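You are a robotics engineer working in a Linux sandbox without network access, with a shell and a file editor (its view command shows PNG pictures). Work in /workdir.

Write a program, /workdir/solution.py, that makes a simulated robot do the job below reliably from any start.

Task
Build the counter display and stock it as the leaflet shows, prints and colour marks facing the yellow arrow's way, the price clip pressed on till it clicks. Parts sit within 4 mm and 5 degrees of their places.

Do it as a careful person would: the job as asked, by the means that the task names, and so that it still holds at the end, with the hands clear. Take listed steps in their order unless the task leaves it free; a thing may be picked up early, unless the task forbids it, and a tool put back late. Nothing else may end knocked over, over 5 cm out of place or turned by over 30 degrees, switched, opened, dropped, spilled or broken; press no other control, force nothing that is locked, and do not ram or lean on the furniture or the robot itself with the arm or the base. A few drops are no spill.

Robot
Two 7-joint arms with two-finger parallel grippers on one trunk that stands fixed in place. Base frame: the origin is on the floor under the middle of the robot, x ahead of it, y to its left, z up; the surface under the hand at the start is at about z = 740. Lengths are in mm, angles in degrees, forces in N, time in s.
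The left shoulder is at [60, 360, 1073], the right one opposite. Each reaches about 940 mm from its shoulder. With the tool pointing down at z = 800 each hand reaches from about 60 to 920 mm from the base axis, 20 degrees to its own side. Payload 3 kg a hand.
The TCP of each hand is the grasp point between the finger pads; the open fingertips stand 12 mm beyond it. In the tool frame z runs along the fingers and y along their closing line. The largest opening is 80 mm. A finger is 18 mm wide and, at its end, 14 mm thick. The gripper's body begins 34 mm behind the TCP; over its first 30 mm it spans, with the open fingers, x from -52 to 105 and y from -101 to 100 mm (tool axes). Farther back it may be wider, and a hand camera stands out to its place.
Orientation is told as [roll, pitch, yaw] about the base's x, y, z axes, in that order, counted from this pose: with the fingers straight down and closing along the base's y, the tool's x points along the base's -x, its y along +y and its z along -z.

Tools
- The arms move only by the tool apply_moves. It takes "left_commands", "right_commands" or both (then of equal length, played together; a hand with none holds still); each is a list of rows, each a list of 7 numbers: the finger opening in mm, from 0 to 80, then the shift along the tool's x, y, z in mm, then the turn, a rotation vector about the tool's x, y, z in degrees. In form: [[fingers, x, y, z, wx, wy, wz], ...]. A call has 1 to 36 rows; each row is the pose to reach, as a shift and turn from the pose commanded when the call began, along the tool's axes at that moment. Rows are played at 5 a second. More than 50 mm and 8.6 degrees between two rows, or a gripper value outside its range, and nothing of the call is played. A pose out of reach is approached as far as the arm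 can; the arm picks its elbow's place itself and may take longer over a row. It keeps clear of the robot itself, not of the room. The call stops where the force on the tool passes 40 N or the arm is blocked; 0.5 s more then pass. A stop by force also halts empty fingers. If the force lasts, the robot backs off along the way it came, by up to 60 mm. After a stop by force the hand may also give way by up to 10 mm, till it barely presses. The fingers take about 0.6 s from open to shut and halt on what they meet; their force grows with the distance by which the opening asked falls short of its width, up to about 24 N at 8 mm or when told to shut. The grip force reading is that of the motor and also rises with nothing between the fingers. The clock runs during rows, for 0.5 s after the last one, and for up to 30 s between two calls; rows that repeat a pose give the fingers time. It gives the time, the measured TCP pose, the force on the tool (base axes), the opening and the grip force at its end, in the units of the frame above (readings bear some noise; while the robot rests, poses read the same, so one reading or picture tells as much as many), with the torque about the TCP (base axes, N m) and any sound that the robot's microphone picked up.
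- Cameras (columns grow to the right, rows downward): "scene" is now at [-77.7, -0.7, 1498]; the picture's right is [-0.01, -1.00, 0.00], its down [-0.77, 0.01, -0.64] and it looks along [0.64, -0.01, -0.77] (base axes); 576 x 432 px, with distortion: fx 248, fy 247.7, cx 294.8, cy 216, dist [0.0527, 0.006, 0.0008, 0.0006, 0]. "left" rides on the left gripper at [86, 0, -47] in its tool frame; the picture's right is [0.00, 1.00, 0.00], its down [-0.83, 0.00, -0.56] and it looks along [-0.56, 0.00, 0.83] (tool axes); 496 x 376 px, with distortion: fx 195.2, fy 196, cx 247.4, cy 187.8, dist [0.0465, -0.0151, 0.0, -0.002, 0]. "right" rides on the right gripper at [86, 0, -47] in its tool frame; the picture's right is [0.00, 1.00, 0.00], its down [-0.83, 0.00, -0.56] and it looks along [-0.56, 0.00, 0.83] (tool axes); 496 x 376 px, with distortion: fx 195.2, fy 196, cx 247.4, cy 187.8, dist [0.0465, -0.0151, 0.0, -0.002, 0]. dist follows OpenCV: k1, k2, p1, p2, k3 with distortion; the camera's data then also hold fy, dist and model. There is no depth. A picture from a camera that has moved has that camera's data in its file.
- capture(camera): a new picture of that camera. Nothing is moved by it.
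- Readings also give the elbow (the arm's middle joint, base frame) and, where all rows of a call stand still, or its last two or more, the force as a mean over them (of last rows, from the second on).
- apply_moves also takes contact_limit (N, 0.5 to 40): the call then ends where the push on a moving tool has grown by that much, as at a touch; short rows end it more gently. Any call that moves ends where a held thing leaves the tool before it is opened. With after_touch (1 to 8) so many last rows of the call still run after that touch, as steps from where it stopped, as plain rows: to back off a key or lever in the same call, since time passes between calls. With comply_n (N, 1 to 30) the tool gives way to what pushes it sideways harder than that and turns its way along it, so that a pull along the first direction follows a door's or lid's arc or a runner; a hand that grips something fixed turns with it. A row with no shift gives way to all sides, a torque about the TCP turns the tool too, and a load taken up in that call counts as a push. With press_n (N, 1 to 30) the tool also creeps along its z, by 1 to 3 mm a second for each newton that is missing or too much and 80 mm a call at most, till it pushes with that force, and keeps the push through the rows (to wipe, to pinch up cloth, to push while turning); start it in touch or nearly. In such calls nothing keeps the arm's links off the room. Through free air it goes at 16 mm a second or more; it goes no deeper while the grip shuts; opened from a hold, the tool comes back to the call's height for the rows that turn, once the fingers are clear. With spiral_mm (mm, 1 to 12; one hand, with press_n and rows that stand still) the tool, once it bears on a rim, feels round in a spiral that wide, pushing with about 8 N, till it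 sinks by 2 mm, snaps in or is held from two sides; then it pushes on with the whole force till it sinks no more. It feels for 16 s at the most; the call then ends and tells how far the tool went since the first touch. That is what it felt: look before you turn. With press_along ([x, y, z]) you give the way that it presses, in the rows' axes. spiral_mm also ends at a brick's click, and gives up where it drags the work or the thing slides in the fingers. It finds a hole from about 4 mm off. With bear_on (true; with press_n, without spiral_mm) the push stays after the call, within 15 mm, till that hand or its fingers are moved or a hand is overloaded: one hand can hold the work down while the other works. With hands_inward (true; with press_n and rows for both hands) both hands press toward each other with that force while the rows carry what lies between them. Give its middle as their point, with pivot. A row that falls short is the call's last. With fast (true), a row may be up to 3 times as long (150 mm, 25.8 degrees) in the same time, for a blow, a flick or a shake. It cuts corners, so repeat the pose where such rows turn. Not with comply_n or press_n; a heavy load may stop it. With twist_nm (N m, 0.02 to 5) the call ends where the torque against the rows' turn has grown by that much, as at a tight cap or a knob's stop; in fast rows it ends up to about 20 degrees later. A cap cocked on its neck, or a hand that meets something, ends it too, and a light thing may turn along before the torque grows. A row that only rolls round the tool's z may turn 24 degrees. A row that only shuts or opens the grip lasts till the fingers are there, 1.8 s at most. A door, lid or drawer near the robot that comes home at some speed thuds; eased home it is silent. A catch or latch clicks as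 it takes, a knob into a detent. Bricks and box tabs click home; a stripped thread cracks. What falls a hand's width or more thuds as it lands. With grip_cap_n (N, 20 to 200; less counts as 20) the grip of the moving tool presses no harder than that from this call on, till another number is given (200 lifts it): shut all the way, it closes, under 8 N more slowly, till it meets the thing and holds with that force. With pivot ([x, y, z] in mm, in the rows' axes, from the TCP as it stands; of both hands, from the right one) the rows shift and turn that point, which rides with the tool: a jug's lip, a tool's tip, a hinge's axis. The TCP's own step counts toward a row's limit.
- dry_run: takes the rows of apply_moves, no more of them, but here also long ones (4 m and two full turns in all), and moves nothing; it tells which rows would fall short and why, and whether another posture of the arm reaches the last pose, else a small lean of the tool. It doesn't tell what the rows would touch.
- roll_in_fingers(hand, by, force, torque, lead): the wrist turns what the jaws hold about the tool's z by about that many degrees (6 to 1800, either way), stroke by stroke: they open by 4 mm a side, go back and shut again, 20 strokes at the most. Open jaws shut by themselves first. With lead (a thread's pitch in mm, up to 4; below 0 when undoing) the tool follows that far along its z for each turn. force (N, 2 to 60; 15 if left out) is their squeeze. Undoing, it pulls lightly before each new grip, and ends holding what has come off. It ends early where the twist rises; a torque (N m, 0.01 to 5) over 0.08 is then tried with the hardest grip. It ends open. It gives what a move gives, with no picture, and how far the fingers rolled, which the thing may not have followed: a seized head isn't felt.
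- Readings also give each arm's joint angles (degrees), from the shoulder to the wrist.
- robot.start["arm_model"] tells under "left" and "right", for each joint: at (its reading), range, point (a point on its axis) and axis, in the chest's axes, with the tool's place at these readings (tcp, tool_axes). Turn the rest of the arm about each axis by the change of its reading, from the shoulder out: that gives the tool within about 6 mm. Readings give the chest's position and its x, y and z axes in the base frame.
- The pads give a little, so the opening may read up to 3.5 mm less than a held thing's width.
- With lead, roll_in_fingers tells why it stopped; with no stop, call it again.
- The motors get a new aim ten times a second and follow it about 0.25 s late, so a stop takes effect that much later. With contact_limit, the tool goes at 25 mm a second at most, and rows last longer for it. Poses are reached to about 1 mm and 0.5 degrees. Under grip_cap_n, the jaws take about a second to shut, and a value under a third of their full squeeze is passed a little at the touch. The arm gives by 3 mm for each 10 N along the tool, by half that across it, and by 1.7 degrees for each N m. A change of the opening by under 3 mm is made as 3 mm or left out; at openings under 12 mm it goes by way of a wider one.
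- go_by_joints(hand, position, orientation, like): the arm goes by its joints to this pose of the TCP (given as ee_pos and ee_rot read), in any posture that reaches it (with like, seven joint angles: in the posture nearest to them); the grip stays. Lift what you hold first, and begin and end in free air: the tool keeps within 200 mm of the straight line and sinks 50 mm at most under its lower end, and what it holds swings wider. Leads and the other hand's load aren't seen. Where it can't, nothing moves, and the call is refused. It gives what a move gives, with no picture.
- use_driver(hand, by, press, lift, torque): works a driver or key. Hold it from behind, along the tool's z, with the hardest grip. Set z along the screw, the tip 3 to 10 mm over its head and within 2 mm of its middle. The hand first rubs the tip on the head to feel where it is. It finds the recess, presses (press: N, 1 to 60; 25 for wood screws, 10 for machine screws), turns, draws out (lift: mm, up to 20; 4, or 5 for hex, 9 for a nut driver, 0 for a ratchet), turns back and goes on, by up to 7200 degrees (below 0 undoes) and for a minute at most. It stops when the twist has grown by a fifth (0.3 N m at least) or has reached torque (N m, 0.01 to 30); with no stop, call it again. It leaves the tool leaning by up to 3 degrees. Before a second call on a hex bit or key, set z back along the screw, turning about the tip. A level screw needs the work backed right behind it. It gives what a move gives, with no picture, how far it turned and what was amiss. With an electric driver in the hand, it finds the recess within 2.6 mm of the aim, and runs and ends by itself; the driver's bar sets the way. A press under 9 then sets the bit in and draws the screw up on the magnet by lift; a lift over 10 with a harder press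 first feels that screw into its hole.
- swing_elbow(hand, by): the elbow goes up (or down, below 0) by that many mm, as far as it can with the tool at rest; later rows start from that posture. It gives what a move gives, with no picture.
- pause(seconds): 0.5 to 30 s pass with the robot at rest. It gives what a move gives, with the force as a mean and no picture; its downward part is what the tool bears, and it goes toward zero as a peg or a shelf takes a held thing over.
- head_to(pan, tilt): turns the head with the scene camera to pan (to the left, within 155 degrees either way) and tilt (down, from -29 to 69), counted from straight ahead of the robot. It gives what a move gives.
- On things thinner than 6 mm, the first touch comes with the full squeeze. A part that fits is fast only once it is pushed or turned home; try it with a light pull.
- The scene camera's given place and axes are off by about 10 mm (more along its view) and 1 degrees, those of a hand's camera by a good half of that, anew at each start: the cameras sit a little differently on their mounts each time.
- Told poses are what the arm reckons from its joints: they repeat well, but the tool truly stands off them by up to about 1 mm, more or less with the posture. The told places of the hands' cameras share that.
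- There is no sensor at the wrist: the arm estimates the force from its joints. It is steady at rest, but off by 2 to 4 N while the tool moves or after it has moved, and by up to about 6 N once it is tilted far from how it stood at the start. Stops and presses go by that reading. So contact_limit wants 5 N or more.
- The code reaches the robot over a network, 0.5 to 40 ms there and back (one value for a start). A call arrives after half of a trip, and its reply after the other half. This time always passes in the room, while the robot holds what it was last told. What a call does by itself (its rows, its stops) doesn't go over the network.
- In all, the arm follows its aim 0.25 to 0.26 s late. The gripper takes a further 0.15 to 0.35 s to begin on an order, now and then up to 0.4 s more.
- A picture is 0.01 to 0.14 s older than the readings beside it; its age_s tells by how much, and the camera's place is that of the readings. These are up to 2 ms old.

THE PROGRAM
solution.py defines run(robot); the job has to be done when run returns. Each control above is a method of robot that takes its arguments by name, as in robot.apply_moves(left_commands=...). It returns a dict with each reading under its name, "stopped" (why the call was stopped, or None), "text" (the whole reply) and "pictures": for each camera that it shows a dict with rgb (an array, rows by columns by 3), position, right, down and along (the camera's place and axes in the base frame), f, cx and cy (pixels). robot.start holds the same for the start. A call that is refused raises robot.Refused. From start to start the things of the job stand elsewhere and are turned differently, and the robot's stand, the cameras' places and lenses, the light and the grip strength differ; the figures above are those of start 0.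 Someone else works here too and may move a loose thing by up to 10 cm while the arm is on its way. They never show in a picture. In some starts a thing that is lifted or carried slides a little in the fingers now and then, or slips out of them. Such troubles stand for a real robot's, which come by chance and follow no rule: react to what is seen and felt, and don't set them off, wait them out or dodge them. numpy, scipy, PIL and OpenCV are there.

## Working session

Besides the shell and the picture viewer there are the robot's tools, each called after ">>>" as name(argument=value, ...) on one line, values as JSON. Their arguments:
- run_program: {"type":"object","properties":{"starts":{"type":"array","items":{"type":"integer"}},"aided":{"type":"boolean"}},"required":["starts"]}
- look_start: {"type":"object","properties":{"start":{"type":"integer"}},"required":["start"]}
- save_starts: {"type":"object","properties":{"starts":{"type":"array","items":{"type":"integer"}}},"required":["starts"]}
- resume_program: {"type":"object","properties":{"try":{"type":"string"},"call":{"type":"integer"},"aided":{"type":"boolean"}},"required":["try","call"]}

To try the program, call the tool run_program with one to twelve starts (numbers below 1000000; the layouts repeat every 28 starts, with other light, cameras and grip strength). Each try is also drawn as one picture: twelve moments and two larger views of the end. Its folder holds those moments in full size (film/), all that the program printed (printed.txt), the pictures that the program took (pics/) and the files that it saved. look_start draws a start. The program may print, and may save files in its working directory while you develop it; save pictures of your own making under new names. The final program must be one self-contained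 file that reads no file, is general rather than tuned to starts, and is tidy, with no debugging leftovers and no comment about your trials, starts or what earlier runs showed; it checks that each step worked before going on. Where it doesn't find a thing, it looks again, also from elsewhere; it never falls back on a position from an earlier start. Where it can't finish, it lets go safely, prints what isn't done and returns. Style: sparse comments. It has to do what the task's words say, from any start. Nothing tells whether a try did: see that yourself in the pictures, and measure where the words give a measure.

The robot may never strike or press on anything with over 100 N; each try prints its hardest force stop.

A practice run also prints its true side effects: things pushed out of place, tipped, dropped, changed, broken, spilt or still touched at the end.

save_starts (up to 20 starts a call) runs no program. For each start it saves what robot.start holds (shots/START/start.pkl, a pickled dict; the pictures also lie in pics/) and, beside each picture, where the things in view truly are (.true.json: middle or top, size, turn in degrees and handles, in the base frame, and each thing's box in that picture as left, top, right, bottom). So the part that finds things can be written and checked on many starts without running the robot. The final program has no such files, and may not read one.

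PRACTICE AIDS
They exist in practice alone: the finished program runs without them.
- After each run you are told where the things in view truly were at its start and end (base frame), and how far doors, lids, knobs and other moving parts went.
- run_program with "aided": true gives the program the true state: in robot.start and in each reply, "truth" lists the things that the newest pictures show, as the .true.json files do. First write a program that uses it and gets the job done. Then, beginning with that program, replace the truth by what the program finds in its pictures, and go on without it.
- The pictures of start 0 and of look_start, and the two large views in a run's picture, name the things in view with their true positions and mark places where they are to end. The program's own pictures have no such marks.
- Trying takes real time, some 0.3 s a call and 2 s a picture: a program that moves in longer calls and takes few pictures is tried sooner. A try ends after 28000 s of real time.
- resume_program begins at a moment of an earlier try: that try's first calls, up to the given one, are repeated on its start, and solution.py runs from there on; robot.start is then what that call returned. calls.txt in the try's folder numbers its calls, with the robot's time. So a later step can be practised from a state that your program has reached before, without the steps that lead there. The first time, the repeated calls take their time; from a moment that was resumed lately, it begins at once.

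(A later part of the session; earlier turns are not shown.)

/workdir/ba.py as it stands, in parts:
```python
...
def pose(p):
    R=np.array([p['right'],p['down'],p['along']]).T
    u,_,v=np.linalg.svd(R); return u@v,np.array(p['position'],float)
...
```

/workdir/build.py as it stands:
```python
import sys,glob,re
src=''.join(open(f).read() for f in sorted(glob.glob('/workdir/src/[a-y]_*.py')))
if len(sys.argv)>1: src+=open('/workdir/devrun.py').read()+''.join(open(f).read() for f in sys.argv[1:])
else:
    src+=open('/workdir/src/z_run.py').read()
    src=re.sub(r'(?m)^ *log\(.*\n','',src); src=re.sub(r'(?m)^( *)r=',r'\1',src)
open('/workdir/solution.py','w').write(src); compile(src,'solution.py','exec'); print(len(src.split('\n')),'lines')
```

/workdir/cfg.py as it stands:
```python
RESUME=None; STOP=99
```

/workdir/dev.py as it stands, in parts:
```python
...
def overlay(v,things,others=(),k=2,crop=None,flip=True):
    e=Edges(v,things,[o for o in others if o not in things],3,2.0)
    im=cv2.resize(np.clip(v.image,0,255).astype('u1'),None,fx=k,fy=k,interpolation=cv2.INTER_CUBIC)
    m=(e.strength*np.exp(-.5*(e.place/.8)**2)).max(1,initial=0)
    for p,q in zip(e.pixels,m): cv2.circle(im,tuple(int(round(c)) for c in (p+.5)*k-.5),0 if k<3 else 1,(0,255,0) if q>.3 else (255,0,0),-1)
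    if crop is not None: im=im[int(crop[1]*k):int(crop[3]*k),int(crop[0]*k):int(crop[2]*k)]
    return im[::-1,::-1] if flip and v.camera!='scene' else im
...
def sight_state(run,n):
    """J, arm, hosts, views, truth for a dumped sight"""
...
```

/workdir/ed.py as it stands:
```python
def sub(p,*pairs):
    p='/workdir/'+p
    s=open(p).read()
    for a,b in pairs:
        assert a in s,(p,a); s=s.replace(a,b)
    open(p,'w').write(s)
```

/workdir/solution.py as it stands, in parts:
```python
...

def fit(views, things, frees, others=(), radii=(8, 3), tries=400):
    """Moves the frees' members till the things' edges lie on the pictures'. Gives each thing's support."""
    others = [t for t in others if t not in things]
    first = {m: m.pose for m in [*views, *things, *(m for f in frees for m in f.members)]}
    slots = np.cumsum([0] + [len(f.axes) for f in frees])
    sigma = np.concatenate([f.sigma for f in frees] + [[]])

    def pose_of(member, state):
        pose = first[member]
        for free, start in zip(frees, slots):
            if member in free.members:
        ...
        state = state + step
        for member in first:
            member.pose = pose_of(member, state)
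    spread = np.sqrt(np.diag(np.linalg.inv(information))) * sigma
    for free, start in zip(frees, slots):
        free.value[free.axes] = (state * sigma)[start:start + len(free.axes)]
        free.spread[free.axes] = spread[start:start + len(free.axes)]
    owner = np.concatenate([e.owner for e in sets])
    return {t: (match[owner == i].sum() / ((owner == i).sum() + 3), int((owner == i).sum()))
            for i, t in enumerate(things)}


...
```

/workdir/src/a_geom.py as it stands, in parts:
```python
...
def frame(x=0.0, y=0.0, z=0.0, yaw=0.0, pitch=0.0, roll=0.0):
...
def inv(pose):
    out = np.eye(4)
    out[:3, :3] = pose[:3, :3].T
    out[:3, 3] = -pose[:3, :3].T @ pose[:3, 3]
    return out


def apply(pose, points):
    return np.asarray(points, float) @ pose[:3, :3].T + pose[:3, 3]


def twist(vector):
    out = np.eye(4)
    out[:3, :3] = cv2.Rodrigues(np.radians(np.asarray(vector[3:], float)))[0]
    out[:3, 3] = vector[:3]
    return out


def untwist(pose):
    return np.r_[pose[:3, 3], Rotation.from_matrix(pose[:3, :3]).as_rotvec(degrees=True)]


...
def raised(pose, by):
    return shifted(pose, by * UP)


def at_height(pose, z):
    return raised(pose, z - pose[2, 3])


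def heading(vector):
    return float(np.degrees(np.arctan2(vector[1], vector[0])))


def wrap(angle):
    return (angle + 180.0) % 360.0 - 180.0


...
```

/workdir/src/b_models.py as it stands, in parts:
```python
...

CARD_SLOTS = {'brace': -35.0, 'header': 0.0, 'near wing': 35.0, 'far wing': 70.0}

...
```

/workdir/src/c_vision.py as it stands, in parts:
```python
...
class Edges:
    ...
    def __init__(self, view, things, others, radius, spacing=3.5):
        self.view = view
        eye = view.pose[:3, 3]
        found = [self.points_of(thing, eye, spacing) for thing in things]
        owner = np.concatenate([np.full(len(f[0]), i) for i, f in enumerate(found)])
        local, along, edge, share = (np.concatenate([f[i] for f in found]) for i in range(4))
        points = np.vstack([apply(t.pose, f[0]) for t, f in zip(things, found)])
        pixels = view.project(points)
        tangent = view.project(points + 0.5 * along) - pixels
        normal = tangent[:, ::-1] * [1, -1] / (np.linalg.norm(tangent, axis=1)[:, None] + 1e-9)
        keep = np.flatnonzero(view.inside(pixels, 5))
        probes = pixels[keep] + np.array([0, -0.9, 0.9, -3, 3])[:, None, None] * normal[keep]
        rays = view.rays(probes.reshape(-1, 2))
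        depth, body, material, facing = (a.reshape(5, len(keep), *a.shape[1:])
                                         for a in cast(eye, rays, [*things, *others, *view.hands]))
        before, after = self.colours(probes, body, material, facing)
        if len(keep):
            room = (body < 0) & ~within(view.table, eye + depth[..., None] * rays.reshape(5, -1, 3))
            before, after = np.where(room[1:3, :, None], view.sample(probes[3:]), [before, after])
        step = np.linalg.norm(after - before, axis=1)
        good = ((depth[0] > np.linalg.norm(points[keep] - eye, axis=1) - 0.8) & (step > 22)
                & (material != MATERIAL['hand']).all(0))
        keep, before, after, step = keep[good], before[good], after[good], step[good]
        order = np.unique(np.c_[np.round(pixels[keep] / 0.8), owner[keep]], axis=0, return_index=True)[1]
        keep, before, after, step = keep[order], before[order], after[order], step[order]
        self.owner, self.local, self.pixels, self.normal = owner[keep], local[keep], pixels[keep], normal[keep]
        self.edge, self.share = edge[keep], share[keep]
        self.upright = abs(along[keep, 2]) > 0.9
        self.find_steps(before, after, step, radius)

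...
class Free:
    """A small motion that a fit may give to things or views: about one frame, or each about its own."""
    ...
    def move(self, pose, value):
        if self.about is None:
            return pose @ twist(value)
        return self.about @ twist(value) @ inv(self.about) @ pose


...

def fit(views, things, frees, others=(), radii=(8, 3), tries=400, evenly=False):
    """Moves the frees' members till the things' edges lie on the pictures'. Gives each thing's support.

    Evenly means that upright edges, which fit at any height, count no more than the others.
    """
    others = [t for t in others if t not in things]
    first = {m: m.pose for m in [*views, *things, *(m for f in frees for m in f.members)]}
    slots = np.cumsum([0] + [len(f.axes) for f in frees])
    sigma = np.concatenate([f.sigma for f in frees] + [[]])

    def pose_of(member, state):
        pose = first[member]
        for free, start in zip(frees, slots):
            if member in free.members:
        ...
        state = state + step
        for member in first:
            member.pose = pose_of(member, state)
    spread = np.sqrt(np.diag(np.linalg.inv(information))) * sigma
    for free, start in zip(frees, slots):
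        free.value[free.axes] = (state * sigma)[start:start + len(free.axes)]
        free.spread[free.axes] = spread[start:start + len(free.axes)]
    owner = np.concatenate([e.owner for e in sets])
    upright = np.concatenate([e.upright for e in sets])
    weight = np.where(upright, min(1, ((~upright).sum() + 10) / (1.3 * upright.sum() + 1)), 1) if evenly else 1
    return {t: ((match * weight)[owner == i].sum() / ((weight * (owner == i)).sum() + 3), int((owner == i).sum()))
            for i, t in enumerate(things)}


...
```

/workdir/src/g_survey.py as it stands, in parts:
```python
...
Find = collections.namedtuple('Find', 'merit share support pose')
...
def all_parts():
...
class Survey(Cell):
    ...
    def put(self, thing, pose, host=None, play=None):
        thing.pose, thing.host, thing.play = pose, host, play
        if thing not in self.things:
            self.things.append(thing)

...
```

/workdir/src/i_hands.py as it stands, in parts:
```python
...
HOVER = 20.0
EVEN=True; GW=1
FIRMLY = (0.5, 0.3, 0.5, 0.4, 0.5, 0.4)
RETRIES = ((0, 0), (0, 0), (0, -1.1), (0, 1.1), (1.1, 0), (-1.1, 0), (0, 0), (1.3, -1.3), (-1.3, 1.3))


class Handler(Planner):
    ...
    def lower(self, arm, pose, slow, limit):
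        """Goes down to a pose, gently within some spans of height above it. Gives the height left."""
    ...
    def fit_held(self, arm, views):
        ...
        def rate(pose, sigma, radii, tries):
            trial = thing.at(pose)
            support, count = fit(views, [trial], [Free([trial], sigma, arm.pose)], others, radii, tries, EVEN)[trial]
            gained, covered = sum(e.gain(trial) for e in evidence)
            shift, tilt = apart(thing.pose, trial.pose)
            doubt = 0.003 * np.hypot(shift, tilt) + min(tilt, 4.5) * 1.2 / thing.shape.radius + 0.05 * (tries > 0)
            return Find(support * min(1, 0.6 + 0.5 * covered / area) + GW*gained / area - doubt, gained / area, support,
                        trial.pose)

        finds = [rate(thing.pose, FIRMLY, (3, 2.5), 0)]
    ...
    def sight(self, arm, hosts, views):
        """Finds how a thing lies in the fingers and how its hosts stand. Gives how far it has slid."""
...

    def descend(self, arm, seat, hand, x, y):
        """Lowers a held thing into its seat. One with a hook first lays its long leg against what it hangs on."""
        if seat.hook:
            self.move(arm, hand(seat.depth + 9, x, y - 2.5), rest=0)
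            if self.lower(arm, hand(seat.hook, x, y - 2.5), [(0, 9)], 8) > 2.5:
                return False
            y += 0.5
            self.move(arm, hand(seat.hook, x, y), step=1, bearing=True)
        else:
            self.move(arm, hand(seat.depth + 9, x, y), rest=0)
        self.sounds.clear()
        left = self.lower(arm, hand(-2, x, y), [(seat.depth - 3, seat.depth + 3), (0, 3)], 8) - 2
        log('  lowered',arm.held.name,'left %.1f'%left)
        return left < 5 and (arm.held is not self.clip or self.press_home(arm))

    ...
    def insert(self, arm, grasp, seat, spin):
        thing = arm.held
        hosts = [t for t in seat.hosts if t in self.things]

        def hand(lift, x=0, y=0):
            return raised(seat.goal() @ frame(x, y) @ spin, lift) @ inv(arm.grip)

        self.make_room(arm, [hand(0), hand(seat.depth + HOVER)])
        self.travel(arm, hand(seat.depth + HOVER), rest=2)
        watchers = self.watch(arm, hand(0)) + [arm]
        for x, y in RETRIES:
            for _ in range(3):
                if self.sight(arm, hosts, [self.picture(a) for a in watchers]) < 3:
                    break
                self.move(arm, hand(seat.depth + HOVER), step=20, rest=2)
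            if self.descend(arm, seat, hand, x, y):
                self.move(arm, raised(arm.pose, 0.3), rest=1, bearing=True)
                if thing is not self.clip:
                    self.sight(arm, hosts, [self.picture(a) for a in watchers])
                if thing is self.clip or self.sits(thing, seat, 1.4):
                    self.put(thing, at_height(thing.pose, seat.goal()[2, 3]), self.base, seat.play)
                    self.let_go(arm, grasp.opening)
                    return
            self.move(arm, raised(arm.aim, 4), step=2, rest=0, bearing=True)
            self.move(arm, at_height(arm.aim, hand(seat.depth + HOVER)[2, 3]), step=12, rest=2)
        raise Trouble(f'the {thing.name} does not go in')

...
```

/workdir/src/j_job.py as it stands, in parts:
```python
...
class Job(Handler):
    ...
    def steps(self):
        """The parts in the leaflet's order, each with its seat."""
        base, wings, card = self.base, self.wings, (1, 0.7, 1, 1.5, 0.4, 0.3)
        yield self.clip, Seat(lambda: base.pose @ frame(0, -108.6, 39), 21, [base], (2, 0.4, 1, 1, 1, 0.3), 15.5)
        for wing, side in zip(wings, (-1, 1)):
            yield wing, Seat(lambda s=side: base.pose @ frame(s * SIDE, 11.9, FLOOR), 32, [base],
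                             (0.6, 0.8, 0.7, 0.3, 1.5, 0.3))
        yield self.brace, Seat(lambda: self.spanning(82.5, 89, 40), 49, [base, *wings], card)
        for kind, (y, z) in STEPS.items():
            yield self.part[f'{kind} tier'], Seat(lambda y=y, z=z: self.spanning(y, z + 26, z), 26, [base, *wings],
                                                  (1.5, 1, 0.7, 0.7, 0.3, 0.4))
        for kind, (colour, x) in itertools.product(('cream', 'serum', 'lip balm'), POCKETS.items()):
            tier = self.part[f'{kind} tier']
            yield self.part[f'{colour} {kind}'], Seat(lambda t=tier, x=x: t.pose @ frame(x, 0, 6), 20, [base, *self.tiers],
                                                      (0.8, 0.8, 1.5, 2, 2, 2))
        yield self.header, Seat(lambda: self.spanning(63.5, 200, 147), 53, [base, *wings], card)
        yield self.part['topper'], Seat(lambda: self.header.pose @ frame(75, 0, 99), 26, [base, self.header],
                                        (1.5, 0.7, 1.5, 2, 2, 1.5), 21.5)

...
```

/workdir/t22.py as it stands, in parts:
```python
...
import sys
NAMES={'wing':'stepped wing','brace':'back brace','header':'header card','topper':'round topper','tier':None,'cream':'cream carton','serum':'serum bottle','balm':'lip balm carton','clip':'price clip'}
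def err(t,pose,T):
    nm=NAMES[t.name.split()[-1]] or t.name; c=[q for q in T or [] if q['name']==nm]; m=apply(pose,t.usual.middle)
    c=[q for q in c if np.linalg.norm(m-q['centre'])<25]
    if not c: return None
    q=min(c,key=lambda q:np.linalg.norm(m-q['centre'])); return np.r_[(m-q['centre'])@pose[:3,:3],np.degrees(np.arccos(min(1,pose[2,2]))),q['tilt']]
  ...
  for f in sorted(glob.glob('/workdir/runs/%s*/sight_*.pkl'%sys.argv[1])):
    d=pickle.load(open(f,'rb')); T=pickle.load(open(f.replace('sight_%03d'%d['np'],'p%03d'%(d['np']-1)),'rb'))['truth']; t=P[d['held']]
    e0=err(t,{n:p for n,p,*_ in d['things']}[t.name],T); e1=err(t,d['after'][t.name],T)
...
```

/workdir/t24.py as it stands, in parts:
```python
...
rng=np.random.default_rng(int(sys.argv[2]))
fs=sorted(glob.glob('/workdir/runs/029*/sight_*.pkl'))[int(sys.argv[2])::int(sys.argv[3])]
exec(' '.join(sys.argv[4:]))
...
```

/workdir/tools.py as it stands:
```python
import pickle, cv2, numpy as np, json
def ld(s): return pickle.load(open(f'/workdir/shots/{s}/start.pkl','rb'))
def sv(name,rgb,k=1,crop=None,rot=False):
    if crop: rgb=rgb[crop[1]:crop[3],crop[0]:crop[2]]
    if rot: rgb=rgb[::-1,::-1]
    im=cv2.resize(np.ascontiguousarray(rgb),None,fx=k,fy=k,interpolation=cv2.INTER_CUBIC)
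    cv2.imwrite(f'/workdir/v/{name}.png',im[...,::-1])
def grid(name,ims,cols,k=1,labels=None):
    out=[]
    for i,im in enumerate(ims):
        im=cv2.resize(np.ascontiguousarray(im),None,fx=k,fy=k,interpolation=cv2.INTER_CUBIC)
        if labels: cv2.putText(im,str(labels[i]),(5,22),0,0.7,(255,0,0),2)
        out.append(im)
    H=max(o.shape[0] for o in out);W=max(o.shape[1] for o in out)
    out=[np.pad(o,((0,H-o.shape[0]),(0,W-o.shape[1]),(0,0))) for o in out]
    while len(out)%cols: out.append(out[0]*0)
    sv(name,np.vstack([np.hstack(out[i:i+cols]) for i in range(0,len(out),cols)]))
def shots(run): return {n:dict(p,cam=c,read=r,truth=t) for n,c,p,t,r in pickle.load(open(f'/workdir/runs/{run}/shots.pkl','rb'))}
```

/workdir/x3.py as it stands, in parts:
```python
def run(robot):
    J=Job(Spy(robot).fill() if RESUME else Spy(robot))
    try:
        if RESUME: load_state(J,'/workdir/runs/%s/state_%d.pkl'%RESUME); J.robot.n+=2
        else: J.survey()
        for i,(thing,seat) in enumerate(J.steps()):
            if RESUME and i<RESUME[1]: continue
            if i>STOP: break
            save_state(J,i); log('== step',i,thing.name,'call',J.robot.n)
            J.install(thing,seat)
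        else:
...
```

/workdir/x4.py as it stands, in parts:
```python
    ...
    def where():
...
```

```bash
cd /workdir && python - <<'E'
from ed import sub
sub('src/c_vision.py',
("""        self.upright = abs(along[keep, 2]) > 0.9
""",""),
("""def fit(views, things, frees, others=(), radii=(8, 3), tries=400, evenly=False):
    \"\"\"Moves the frees' members till the things' edges lie on the pictures'. Gives each thing's support.

    Evenly means that upright edges, which fit at any height, count no more than the others.
    \"\"\"
""","""def fit(views, things, frees, others=(), radii=(8, 3), tries=400):
    \"\"\"Moves the frees' members till the things' edges lie on the pictures'. Gives each thing's support.\"\"\"
"""),
("""    upright = np.concatenate([e.upright for e in sets])
    weight = np.where(upright, min(1, ((~upright).sum() + 10) / (1.3 * upright.sum() + 1)), 1) if evenly else 1
    return {t: ((match * weight)[owner == i].sum() / ((weight * (owner == i)).sum() + 3), int((owner == i).sum()))
            for i, t in enumerate(things)}
""","""    return {t: (match[owner == i].sum() / ((owner == i).sum() + 3), int((owner == i).sum()))
            for i, t in enumerate(things)}
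"""))
sub('src/i_hands.py',
("EVEN=True; GW=1\n",""),
("support, count = fit(views, [trial], [Free([trial], sigma, arm.pose)], others, radii, tries, EVEN)[trial]","support, _ = fit(views, [trial], [Free([trial], sigma, arm.pose)], others, radii, tries)[trial]"),
("""            return Find(support * min(1, 0.6 + 0.5 * covered / area) + GW*gained / area - doubt, gained / area, support,
                        trial.pose)
""","""            merit = support * min(1, 0.6 + 0.5 * covered / area) + gained / area - doubt
            return Find(merit, gained / area, support, trial.pose)
"""),
("""                    self.put(thing, at_height(thing.pose, seat.goal()[2, 3]), self.base, seat.play)
""","""                    goal, play = seat.goal() @ spin, np.multiply(seat.play, [2, 2, 0, 1, 1, 1])
                    off = np.clip(untwist(inv(goal) @ thing.pose), -play, play)
                    self.put(thing, goal @ twist(off), self.base, seat.play)
"""))
E
for d in runs/02[4-9]_*; do echo -n "${d:5} "; grep -h "lowered" $d/log.txt | awk '{n=$2; if ($3!="left") n=n $3; if ($NF>2.5 || n==last) printf "%s:%s ", n, $NF; last=($NF>2.5)?n:""}'; echo; done
```

```text
024_start0 greencream:3.3 greencream:3.2 greencream:3.0 greencream:3.5 greencream:3.2 greencream:22.7 greencream:3.4 greencream:3.1 greencream:23.1 
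024_start17 
024_start5 clip:2.6 
024_start9 
025_start1 
025_start17 
025_start23 
025_start4 
025_start6 
025_start9 
026_start10 
026_start14 farwing:29.1 farwing:30.6 farwing:30.7 farwing:29.0 farwing:30.4 farwing:-1.9 
026_start2 
026_start23 
026_start6 farwing:32.2 farwing:-0.1 pinklip:18.0 pinklip:18.0 pinklip:17.2 pinklip:-0.6 
026_start7 
027_start7 
028_start10 clip:2.6 
028_start14 pinkserum:18.2 pinkserum:-1.0 
028_start23 greenserum:18.5 greenserum:18.1 greenserum:0.0 header:29.2 header:29.4 header:29.3 header:1.1 
028_start3 header:29.0 header:29.0 header:29.9 header:0.2 
028_start7 
028_start9 
029_start11 yellowlip:15.0 yellowlip:15.1 yellowlip:15.2 yellowlip:14.9 yellowlip:14.4 yellowlip:14.1 yellowlip:13.4 yellowlip:33.3 yellowlip:13.5 
029_start12 
029_start13 
029_start15 nearwing:4.1 header:26.5 header:-1.1 
029_start16 
029_start8 brace:13.0 brace:0.7 
```

```bash
cd /workdir && cat > t28.py <<'E'
from dev import *
from t22 import err
P=all_parts()
for f in sorted(glob.glob('/workdir/runs/029*/sight_*.pkl')):
    d=pickle.load(open(f,'rb'))
    if d['held']!='header': continue
    T=pickle.load(open(f.replace('sight_%03d'%d['np'],'p%03d'%(d['np']-1)),'rb'))['truth']; A=d['after']; B=A['base']
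    out=[]
    for n in ('header','near wing','far wing'):
        e=err(P[n],A[n],T)
        out.append(None if e is None else ((A[n][:3,:3]@e[:3])@B[:3,:3]).round(1))
    h=[q for q in T if q['name']=='header card']
    print(f.split('/')[-2][4:],d['np'],d['nv'],'z %.0f'%A['header'][2,3],*out,'yaw',h and round(wrap(heading(A['header'][:,0])-h[0]['yaw']),1), [untwist(inv(B)@A[n])[3].round(1) for n in ('near wing','far wing')])
E
python t28.py; python -c "
import pickle
print(pickle.load(open('/workdir/runs/029_start8/p060.pkl','rb'))['truth'][:2])"
```

```text
start12 120 2 z 963 [ 1.3  0.6 -0.7] [ 0.8  1.  -0.1] [ 0.3  0.6 -0.9] yaw -0.2 [np.float64(0.0), np.float64(0.4)]
start12 122 2 z 891 [ 1.   0.9 -0.9] [ 1.4  0.5 -0.3] [ 0.5  0.2 -0.9] yaw 0.4 [np.float64(-0.3), np.float64(-0.0)]
start13 120 2 z 964 [-0.3 -1.3 -0. ] [-0.7 -1.1 -0.5] [-0.7 -1.4 -0.4] yaw 0.4 [np.float64(-0.0), np.float64(0.0)]
start13 122 2 z 891 [-0.6 -0.3 -0.7] [ 1.1 -3.7 -0.4] [-0.7 -1.9 -0.5] yaw -0.1 [np.float64(-0.1), np.float64(-0.5)]
start15 135 2 z 963 [ 0.1  0.4 -0.5] [ 0.4 -0.7 -0.8] [-0.1 -4.1  0.4] yaw -0.2 [np.float64(-0.5), np.float64(-0.1)]
start15 137 2 z 963 [ 0.5  0.4 -1.8] [ 0.1 -0.7 -0.6] [-0.5 -3.7 -0.1] yaw 0.2 [np.float64(-0.3), np.float64(-0.0)]
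start15 139 2 z 964 [ 1.1  0.6 -2.2] [ 0.4 -0.2 -0.5] [-0.  -3.  -0.4] yaw 0.2 [np.float64(-0.1), np.float64(-0.1)]
start15 141 2 z 889 [ 0.3 -0.1 -2.5] [ 0.1 -0.5 -0.6] [ 0.4 -1.1 -0.8] yaw -0.3 [np.float64(-0.2), np.float64(-0.5)]
start16 122 2 z 962 [-1.   0.4 -0.9] [ 1.6  1.  -0.9] [-0.3  0.1 -0.3] yaw 0.3 [np.float64(0.2), np.float64(0.2)]
start16 124 2 z 891 [-0.1  0.8 -0.8] [ 1.9  1.1 -0.7] [-0.1  0.8  0. ] yaw 0.0 [np.float64(0.1), np.float64(0.2)]
start8 130 2 z 963 [-0.5  0.4 -1.3] [-0.1  0.  -0.5] [ 0.5 -1.6 -0.9] yaw 0.3 [np.float64(-0.3), np.float64(-0.5)]
start8 132 2 z 890 [ 0.2 -0.1 -1.5] [ 1.1  1.1 -0.7] [ 0.7 -0.5 -0.2] yaw -0.3 [np.float64(0.3), np.float64(-0.0)]
[{'name': 'display base', 'centre': [526.0, 27.0, 758.0], 'size': [235.0, 221.0, 36.0], 'yaw': -89.0, 'tilt': 0, 'foot_top_z': [740.0, 776.0]}, {'name': 'stepped wing', 'centre': [540.0, -84.0, 844.0], 'size': [4.0, 187.0, 200.0], 'yaw': -89.0, 'tilt': 0, 'foot_top_z': [744.0, 944.0]}]
```

```bash
cd /workdir && grep -n -A16 "def freedoms" src/*.py | cut -d- -f3- ; cat > t28.py <<'E'
from dev import *
from t22 import err
P=all_parts()
for run in sorted(glob.glob('/workdir/runs/029*')):
  R=[]
  for f in sorted(glob.glob(run+'/sight_*.pkl')):
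    d=pickle.load(open(f,'rb')); A=d['after']; B=A['base']; H={n:h for n,p,h,_ in d['things']}
    if H['far wing']!='base': continue
    T=pickle.load(open(f.replace('sight_%03d'%d['np'],'p%03d'%(d['np']-1)),'rb'))['truth']
    b=[q for q in T if q['name']=='display base']; row=[]
    for n in ('near wing','far wing'):
        m=apply(A[n],P[n].usual.middle); c=[q for q in T if q['name']=='stepped wing' and np.linalg.norm(q['centre']-m)<20]
        row+=[apply(inv(B),m)[1],((np.array(c[0]['centre'])-b[0]['centre'])@B[:3,1]) if c and b else np.nan]
    R.append(row)
  R=np.array(R); print(run[-7:],'truth',np.nanmean(R[:,1]).round(1),np.nanmean(R[:,3]).round(1))
  for k in (0,2): print('   ',' '.join('%.0f'%(10*(x-np.nanmean(R[:,k+1]))) for x in R[:,k]))
print(P['near wing'].usual.middle)
E
python t28.py
```

```text
src/g_survey.py:87:    def freedoms(self, things, scale=1.0):
        """Each thing may move in its own way, and with what holds it."""
        hosts = {t.host or t for t in things}
        return ([on_table(self.with_contents(host), 2 * scale, scale) for host in self.things if host in hosts]
                + [thing.freedom(scale) for thing in things if thing.host])

    def floor(self, places):
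        """The height of the table, or of a plate on it, at some places."""
        heights = np.full(len(places), TABLE)
        for thing in (self.rack, self.tray, self.base):
            if thing in self.things:
                local = apply(inv(thing.pose), np.c_[places, heights])[:, :2]
                over = (abs(local - thing.shape.centres[0, :2]) < thing.shape.halves[0, :2] + 7).all(1)
                heights[over] = TABLE + 2 * thing.shape.halves[0, 2]
        return heights

    def rate(self, thing, pose, evidence, rough=True):
start11 truth 12.5 12.3
    -23 -34 -35 -28 -4 -11 -5 -3 -9 -10 5 -6 -6 -6 -6 -6 -6 -6 -6 -6 -6 -6 -6 -6 -6 -6 -6 -8 -8 -8 -8 -8 -8 -8 -8 -8 -8 -8 -8
    -15 -27 -28 -29 -13 -11 -14 -12 -12 -10 -6 -6 -6 -6 -6 -6 -6 -6 -6 -6 -6 -6 -6 -6 -6 -6 -6 -9 -9 -9 -9 -9 -9 -9 -9 -9 -9 -9 -9
start12 truth 11.4 12.5
    6 7 -5 1 -8 -10 -9 -3 4 0 0 0 0 0 0 0 0 0 0 0 0 0 0 0 0 0 0 0 9 25 31 31
    -5 1 -6 -10 -13 -12 -12 -3 6 6 6 6 6 6 6 6 6 6 6 6 6 6 6 6 6 6 6 6 -6 8 17 17
start13 truth 12.2 12.2
    2 1 -10 -1 -8 -8 -7 -6 -14 -30 -30 -30 -30 -30 -30 -30 -30 -30 -30 -30 -30 -30 -30 -30 -30 -30 -30 -6 2 15 15
    -11 -17 -20 -18 -21 -13 -13 -7 1 1 1 1 1 1 1 1 1 1 1 1 1 1 1 1 1 1 1 -10 16 27 27
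start15 truth 12.7 12.0
    1 -9 -24 -7 -10 -14 -14 -2 4 4 4 4 4 4 4 4 4 4 4 4 4 4 4 4 4 4 4 4 4 4 19 22 26 28 31 31
    2 -9 -20 -16 -20 -21 -21 -10 -9 -15 -15 -15 -15 -15 -15 -15 -15 -15 -15 -15 -15 -15 -15 -15 -15 -15 -15 -15 -15 -15 -3 0 5 20 22 22
start16 truth 11.9 11.9
    0 0 -13 -12 -9 -9 -11 -5 -6 -21 -21 -21 -21 -21 -21 -21 -21 -21 -21 -21 -21 -21 -21 -21 -21 -21 -21 -21 -21 1 5 0 0
    -6 -8 -10 -10 -6 -12 -12 -3 -6 -5 -5 -5 -5 -5 -5 -5 -5 -5 -5 -5 -5 -5 -5 -5 -5 -5 -5 -5 -5 -5 -6 -8 -8
_start8 truth 11.3 13.0
    2 13 13 -7 -11 -11 -11 -10 -12 -4 -5 1 -4 -4 -4 -4 -4 -4 -4 -4 -4 -4 -4 -4 -4 -4 -4 -4 -4 -4 -4 27 5 2 2
    -21 -24 -27 -20 -25 -33 -19 -1 -6 -16 -19 -12 -12 -12 -12 -12 -12 -12 -12 -12 -12 -12 -12 -12 -12 -12 -12 -12 -12 -12 -12 11 -4 -9 -9
[  0.    0.4 100. ]
```

```bash
cd /workdir && cat > t29.py <<'E'
from dev import *
from t22 import err
ims=[]
for run,n in (('029_start15',135),('029_start13',120),('029_start8',130)):
    J,arm,hosts,views,T,d=sight_state(run,n); B=J.base.pose
    def rep(tag):
        print(tag,*[((t.pose[:3,:3]@err(t,t.pose,T)[:3])@B[:3,:3]).round(1) for t in (J.header,*J.wings)],untwist(inv(B)@J.base.pose).round(1))
    rep('before'); J.sight(arm,hosts,views); rep('after')
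    for v in views: ims.append(overlay(v,[J.header,*hosts],J.things,1))
    J,arm,hosts,views,T,d=sight_state(run,n); J.sight(arm,hosts+J.tiers+[J.brace],views); rep('tiers')
grid('a',ims[::2]+ims[1::2],3,1)
E
python t29.py
```

```text
before [0.1 0.3 0.5] [-1.1  0.6 -0.9] [-0.8 -0.4  0. ] [0. 0. 0. 0. 0. 0.]
after [ 0.4  0.4 -0.8] [ 0.4 -0.7 -0.7] [-0.1 -4.3  0.2] [ 1.  -3.9  0.   0.   0.  -0.6]
tiers [ 0.3  0.4 -0.1] [ 0.9 -0.3 -1. ] [ 0.6 -1.  -0.6] [ 1.2 -0.5  0.   0.   0.  -0.1]
before [ 0.1 -0.8  0.1] [-0.8  1.2 -0.1] [-2.   3.5  0. ] [0. 0. 0. 0. 0. 0.]
after [-0.6 -1.3  0.2] [-0.9 -1.3 -0.5] [-0.8 -1.7 -0.5] [-0.7 -4.8  0.   0.   0.   0.2]
tiers [-0.4 -1.3 -0.1] [-1.1 -1.2 -0.3] [-0.8 -1.4 -0. ] [-0.9 -3.4  0.   0.   0.   0.1]
before [-1.7  0.4 -0.2] [ 0.4 -0.1 -0.2] [ 1.8 -1.5 -0.6] [0. 0. 0. 0. 0. 0.]
after [ 1.3  0.4 -1. ] [-0.   0.2 -0.4] [ 1.5 -1.6 -0.8] [-0.5 -2.4  0.   0.   0.  -0.1]
tiers [ 0.6  0.4 -0.6] [-0.7  0.7 -0.4] [ 0.6 -1.1 -0.8] [-1.4 -0.2  0.   0.   0.  -0. ]
```

View /workdir/v/a.png

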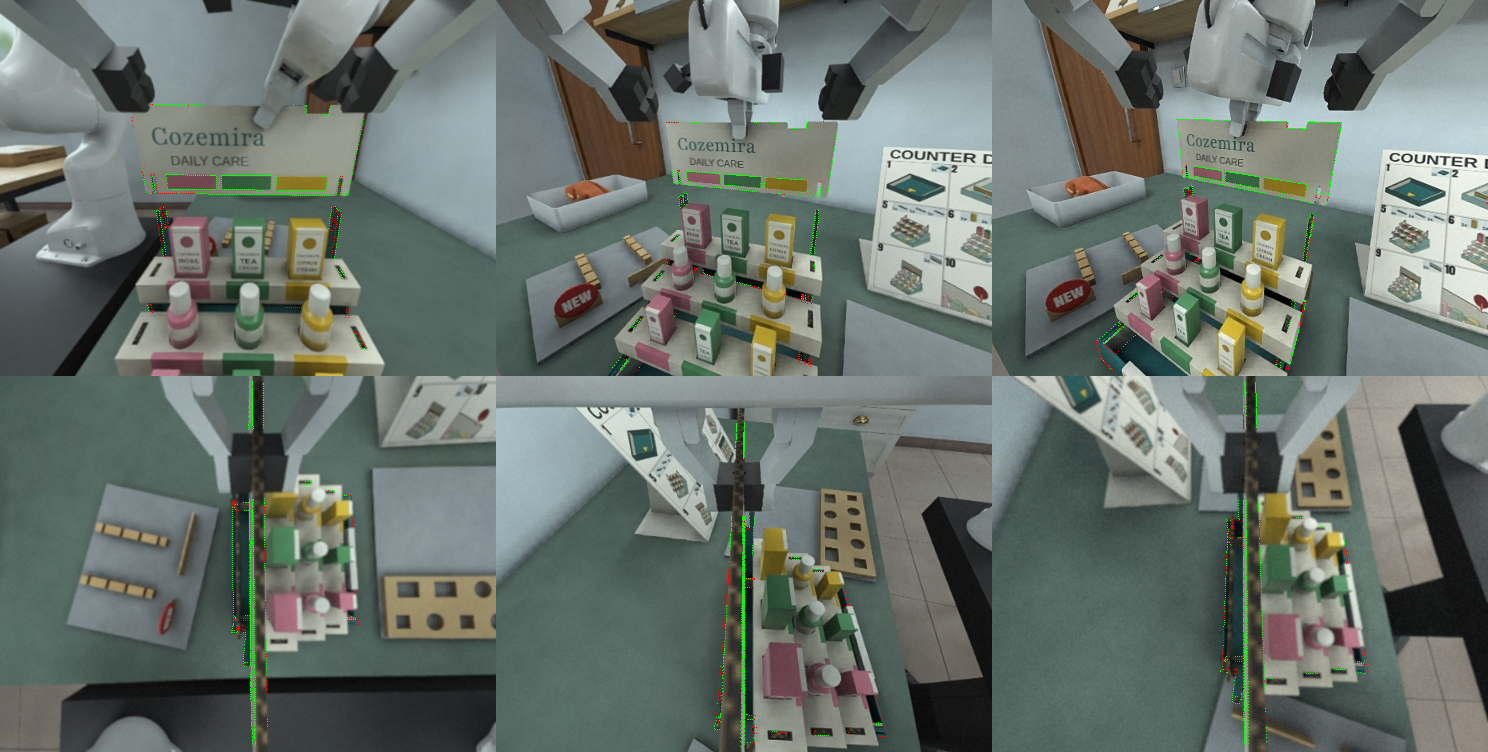

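```bash
cd /workdir && python - <<'E'
from ed import sub
sub('src/i_hands.py',
("""RETRIES = ((0, 0), (0, 0), (0, -1.1), (0, 1.1), (1.1, 0), (-1.1, 0), (0, 0), (1.3, -1.3), (-1.3, 1.3))
""","""RETRIES = ((0, 0, 0), (0, 0, 0), (0, 1.1, 0), (0, -1.1, 0), (1.1, 0, 0), (-1.1, 0, 0), (0, 0, 0.5), (0, 0, -0.5),
           (0, 2.1, 0), (0, -2.1, 0), (1.3, 1.3, 0), (-1.3, -1.3, 0), (1.3, -1.3, 0), (-1.3, 1.3, 0))
"""),
("""    def descend(self, arm, seat, hand, x, y):
""","""    def descend(self, arm, seat, hand):
"""),
("""            self.move(arm, hand(seat.depth + 9, x, y - 2.5), rest=0)
            if self.lower(arm, hand(seat.hook, x, y - 2.5), [(0, 9)], 8) > 2.5:
                return False
            y += 0.5
            self.move(arm, hand(seat.hook, x, y), step=1, bearing=True)
        else:
            self.move(arm, hand(seat.depth + 9, x, y), rest=0)
        self.sounds.clear()
        left = self.lower(arm, hand(-2, x, y), [(seat.depth - 3, seat.depth + 3), (0, 3)], 8) - 2
""","""            self.move(arm, hand(seat.depth + 9, -2.5), rest=0)
            if self.lower(arm, hand(seat.hook, -2.5), [(0, 9)], 8) > 2.5:
                return False
            self.move(arm, hand(seat.hook, 0.5), step=1, bearing=True)
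        else:
            self.move(arm, hand(seat.depth + 9), rest=0)
        self.sounds.clear()
        left = self.lower(arm, hand(-2, 0.5 if seat.hook else 0), [(seat.depth - 3, seat.depth + 3), (0, 3)], 8) - 2
"""),
("""        def hand(lift, x=0, y=0):
            return raised(seat.goal() @ frame(x, y) @ spin, lift) @ inv(arm.grip)
""","""        def hand(lift, back=0):
            return seat.goal() @ frame(x, y + back, lift, yaw) @ spin @ inv(arm.grip)

        x, y, yaw = RETRIES[0]"""),
("        for x, y in RETRIES:","        for x, y, yaw in RETRIES:"),
("self.descend(arm, seat, hand, x, y)","self.descend(arm, seat, hand)"))
sub('src/j_job.py',
("53, [base, *wings], card)","53, [base, *wings, *self.tiers], card)"))
E
sed -n '/def insert/,/def set_down/p' src/i_hands.py; python build.py cfg.py devstate.py x3.py
```

```text
    def insert(self, arm, grasp, seat, spin):
        thing = arm.held
        hosts = [t for t in seat.hosts if t in self.things]

        def hand(lift, back=0):
            return seat.goal() @ frame(x, y + back, lift, yaw) @ spin @ inv(arm.grip)

        x, y, yaw = RETRIES[0]
        self.make_room(arm, [hand(0), hand(seat.depth + HOVER)])
        self.travel(arm, hand(seat.depth + HOVER), rest=2)
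        watchers = self.watch(arm, hand(0)) + [arm]
        for x, y, yaw in RETRIES:
            for _ in range(3):
                if self.sight(arm, hosts, [self.picture(a) for a in watchers]) < 3:
                    break
                self.move(arm, hand(seat.depth + HOVER), step=20, rest=2)
            if self.descend(arm, seat, hand):
                self.move(arm, raised(arm.pose, 0.3), rest=1, bearing=True)
                if thing is not self.clip:
                    self.sight(arm, hosts, [self.picture(a) for a in watchers])
                if thing is self.clip or self.sits(thing, seat, 1.4):
                    goal, play = seat.goal() @ spin, np.multiply(seat.play, [2, 2, 0, 1, 1, 1])
                    off = np.clip(untwist(inv(goal) @ thing.pose), -play, play)
                    self.put(thing, goal @ twist(off), self.base, seat.play)
                    self.let_go(arm, grasp.opening)
                    return
            self.move(arm, raised(arm.aim, 4), step=2, rest=0, bearing=True)
            self.move(arm, at_height(arm.aim, hand(seat.depth + HOVER)[2, 3]), step=12, rest=2)
        raise Trouble(f'the {thing.name} does not go in')

    def set_down(self, arm, opening, place):
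2351 lines
```

```bash
cd /workdir && python - <<'E'
from ed import sub
sub('src/i_hands.py',("return seat.goal() @ frame(x, y + back, lift, yaw) @ spin @ inv(arm.grip)","return raised(seat.goal() @ frame(x, y + back, 0, yaw) @ spin, lift) @ inv(arm.grip)"))
E
python build.py cfg.py devstate.py x3.py
```

```text
2351 lines
```

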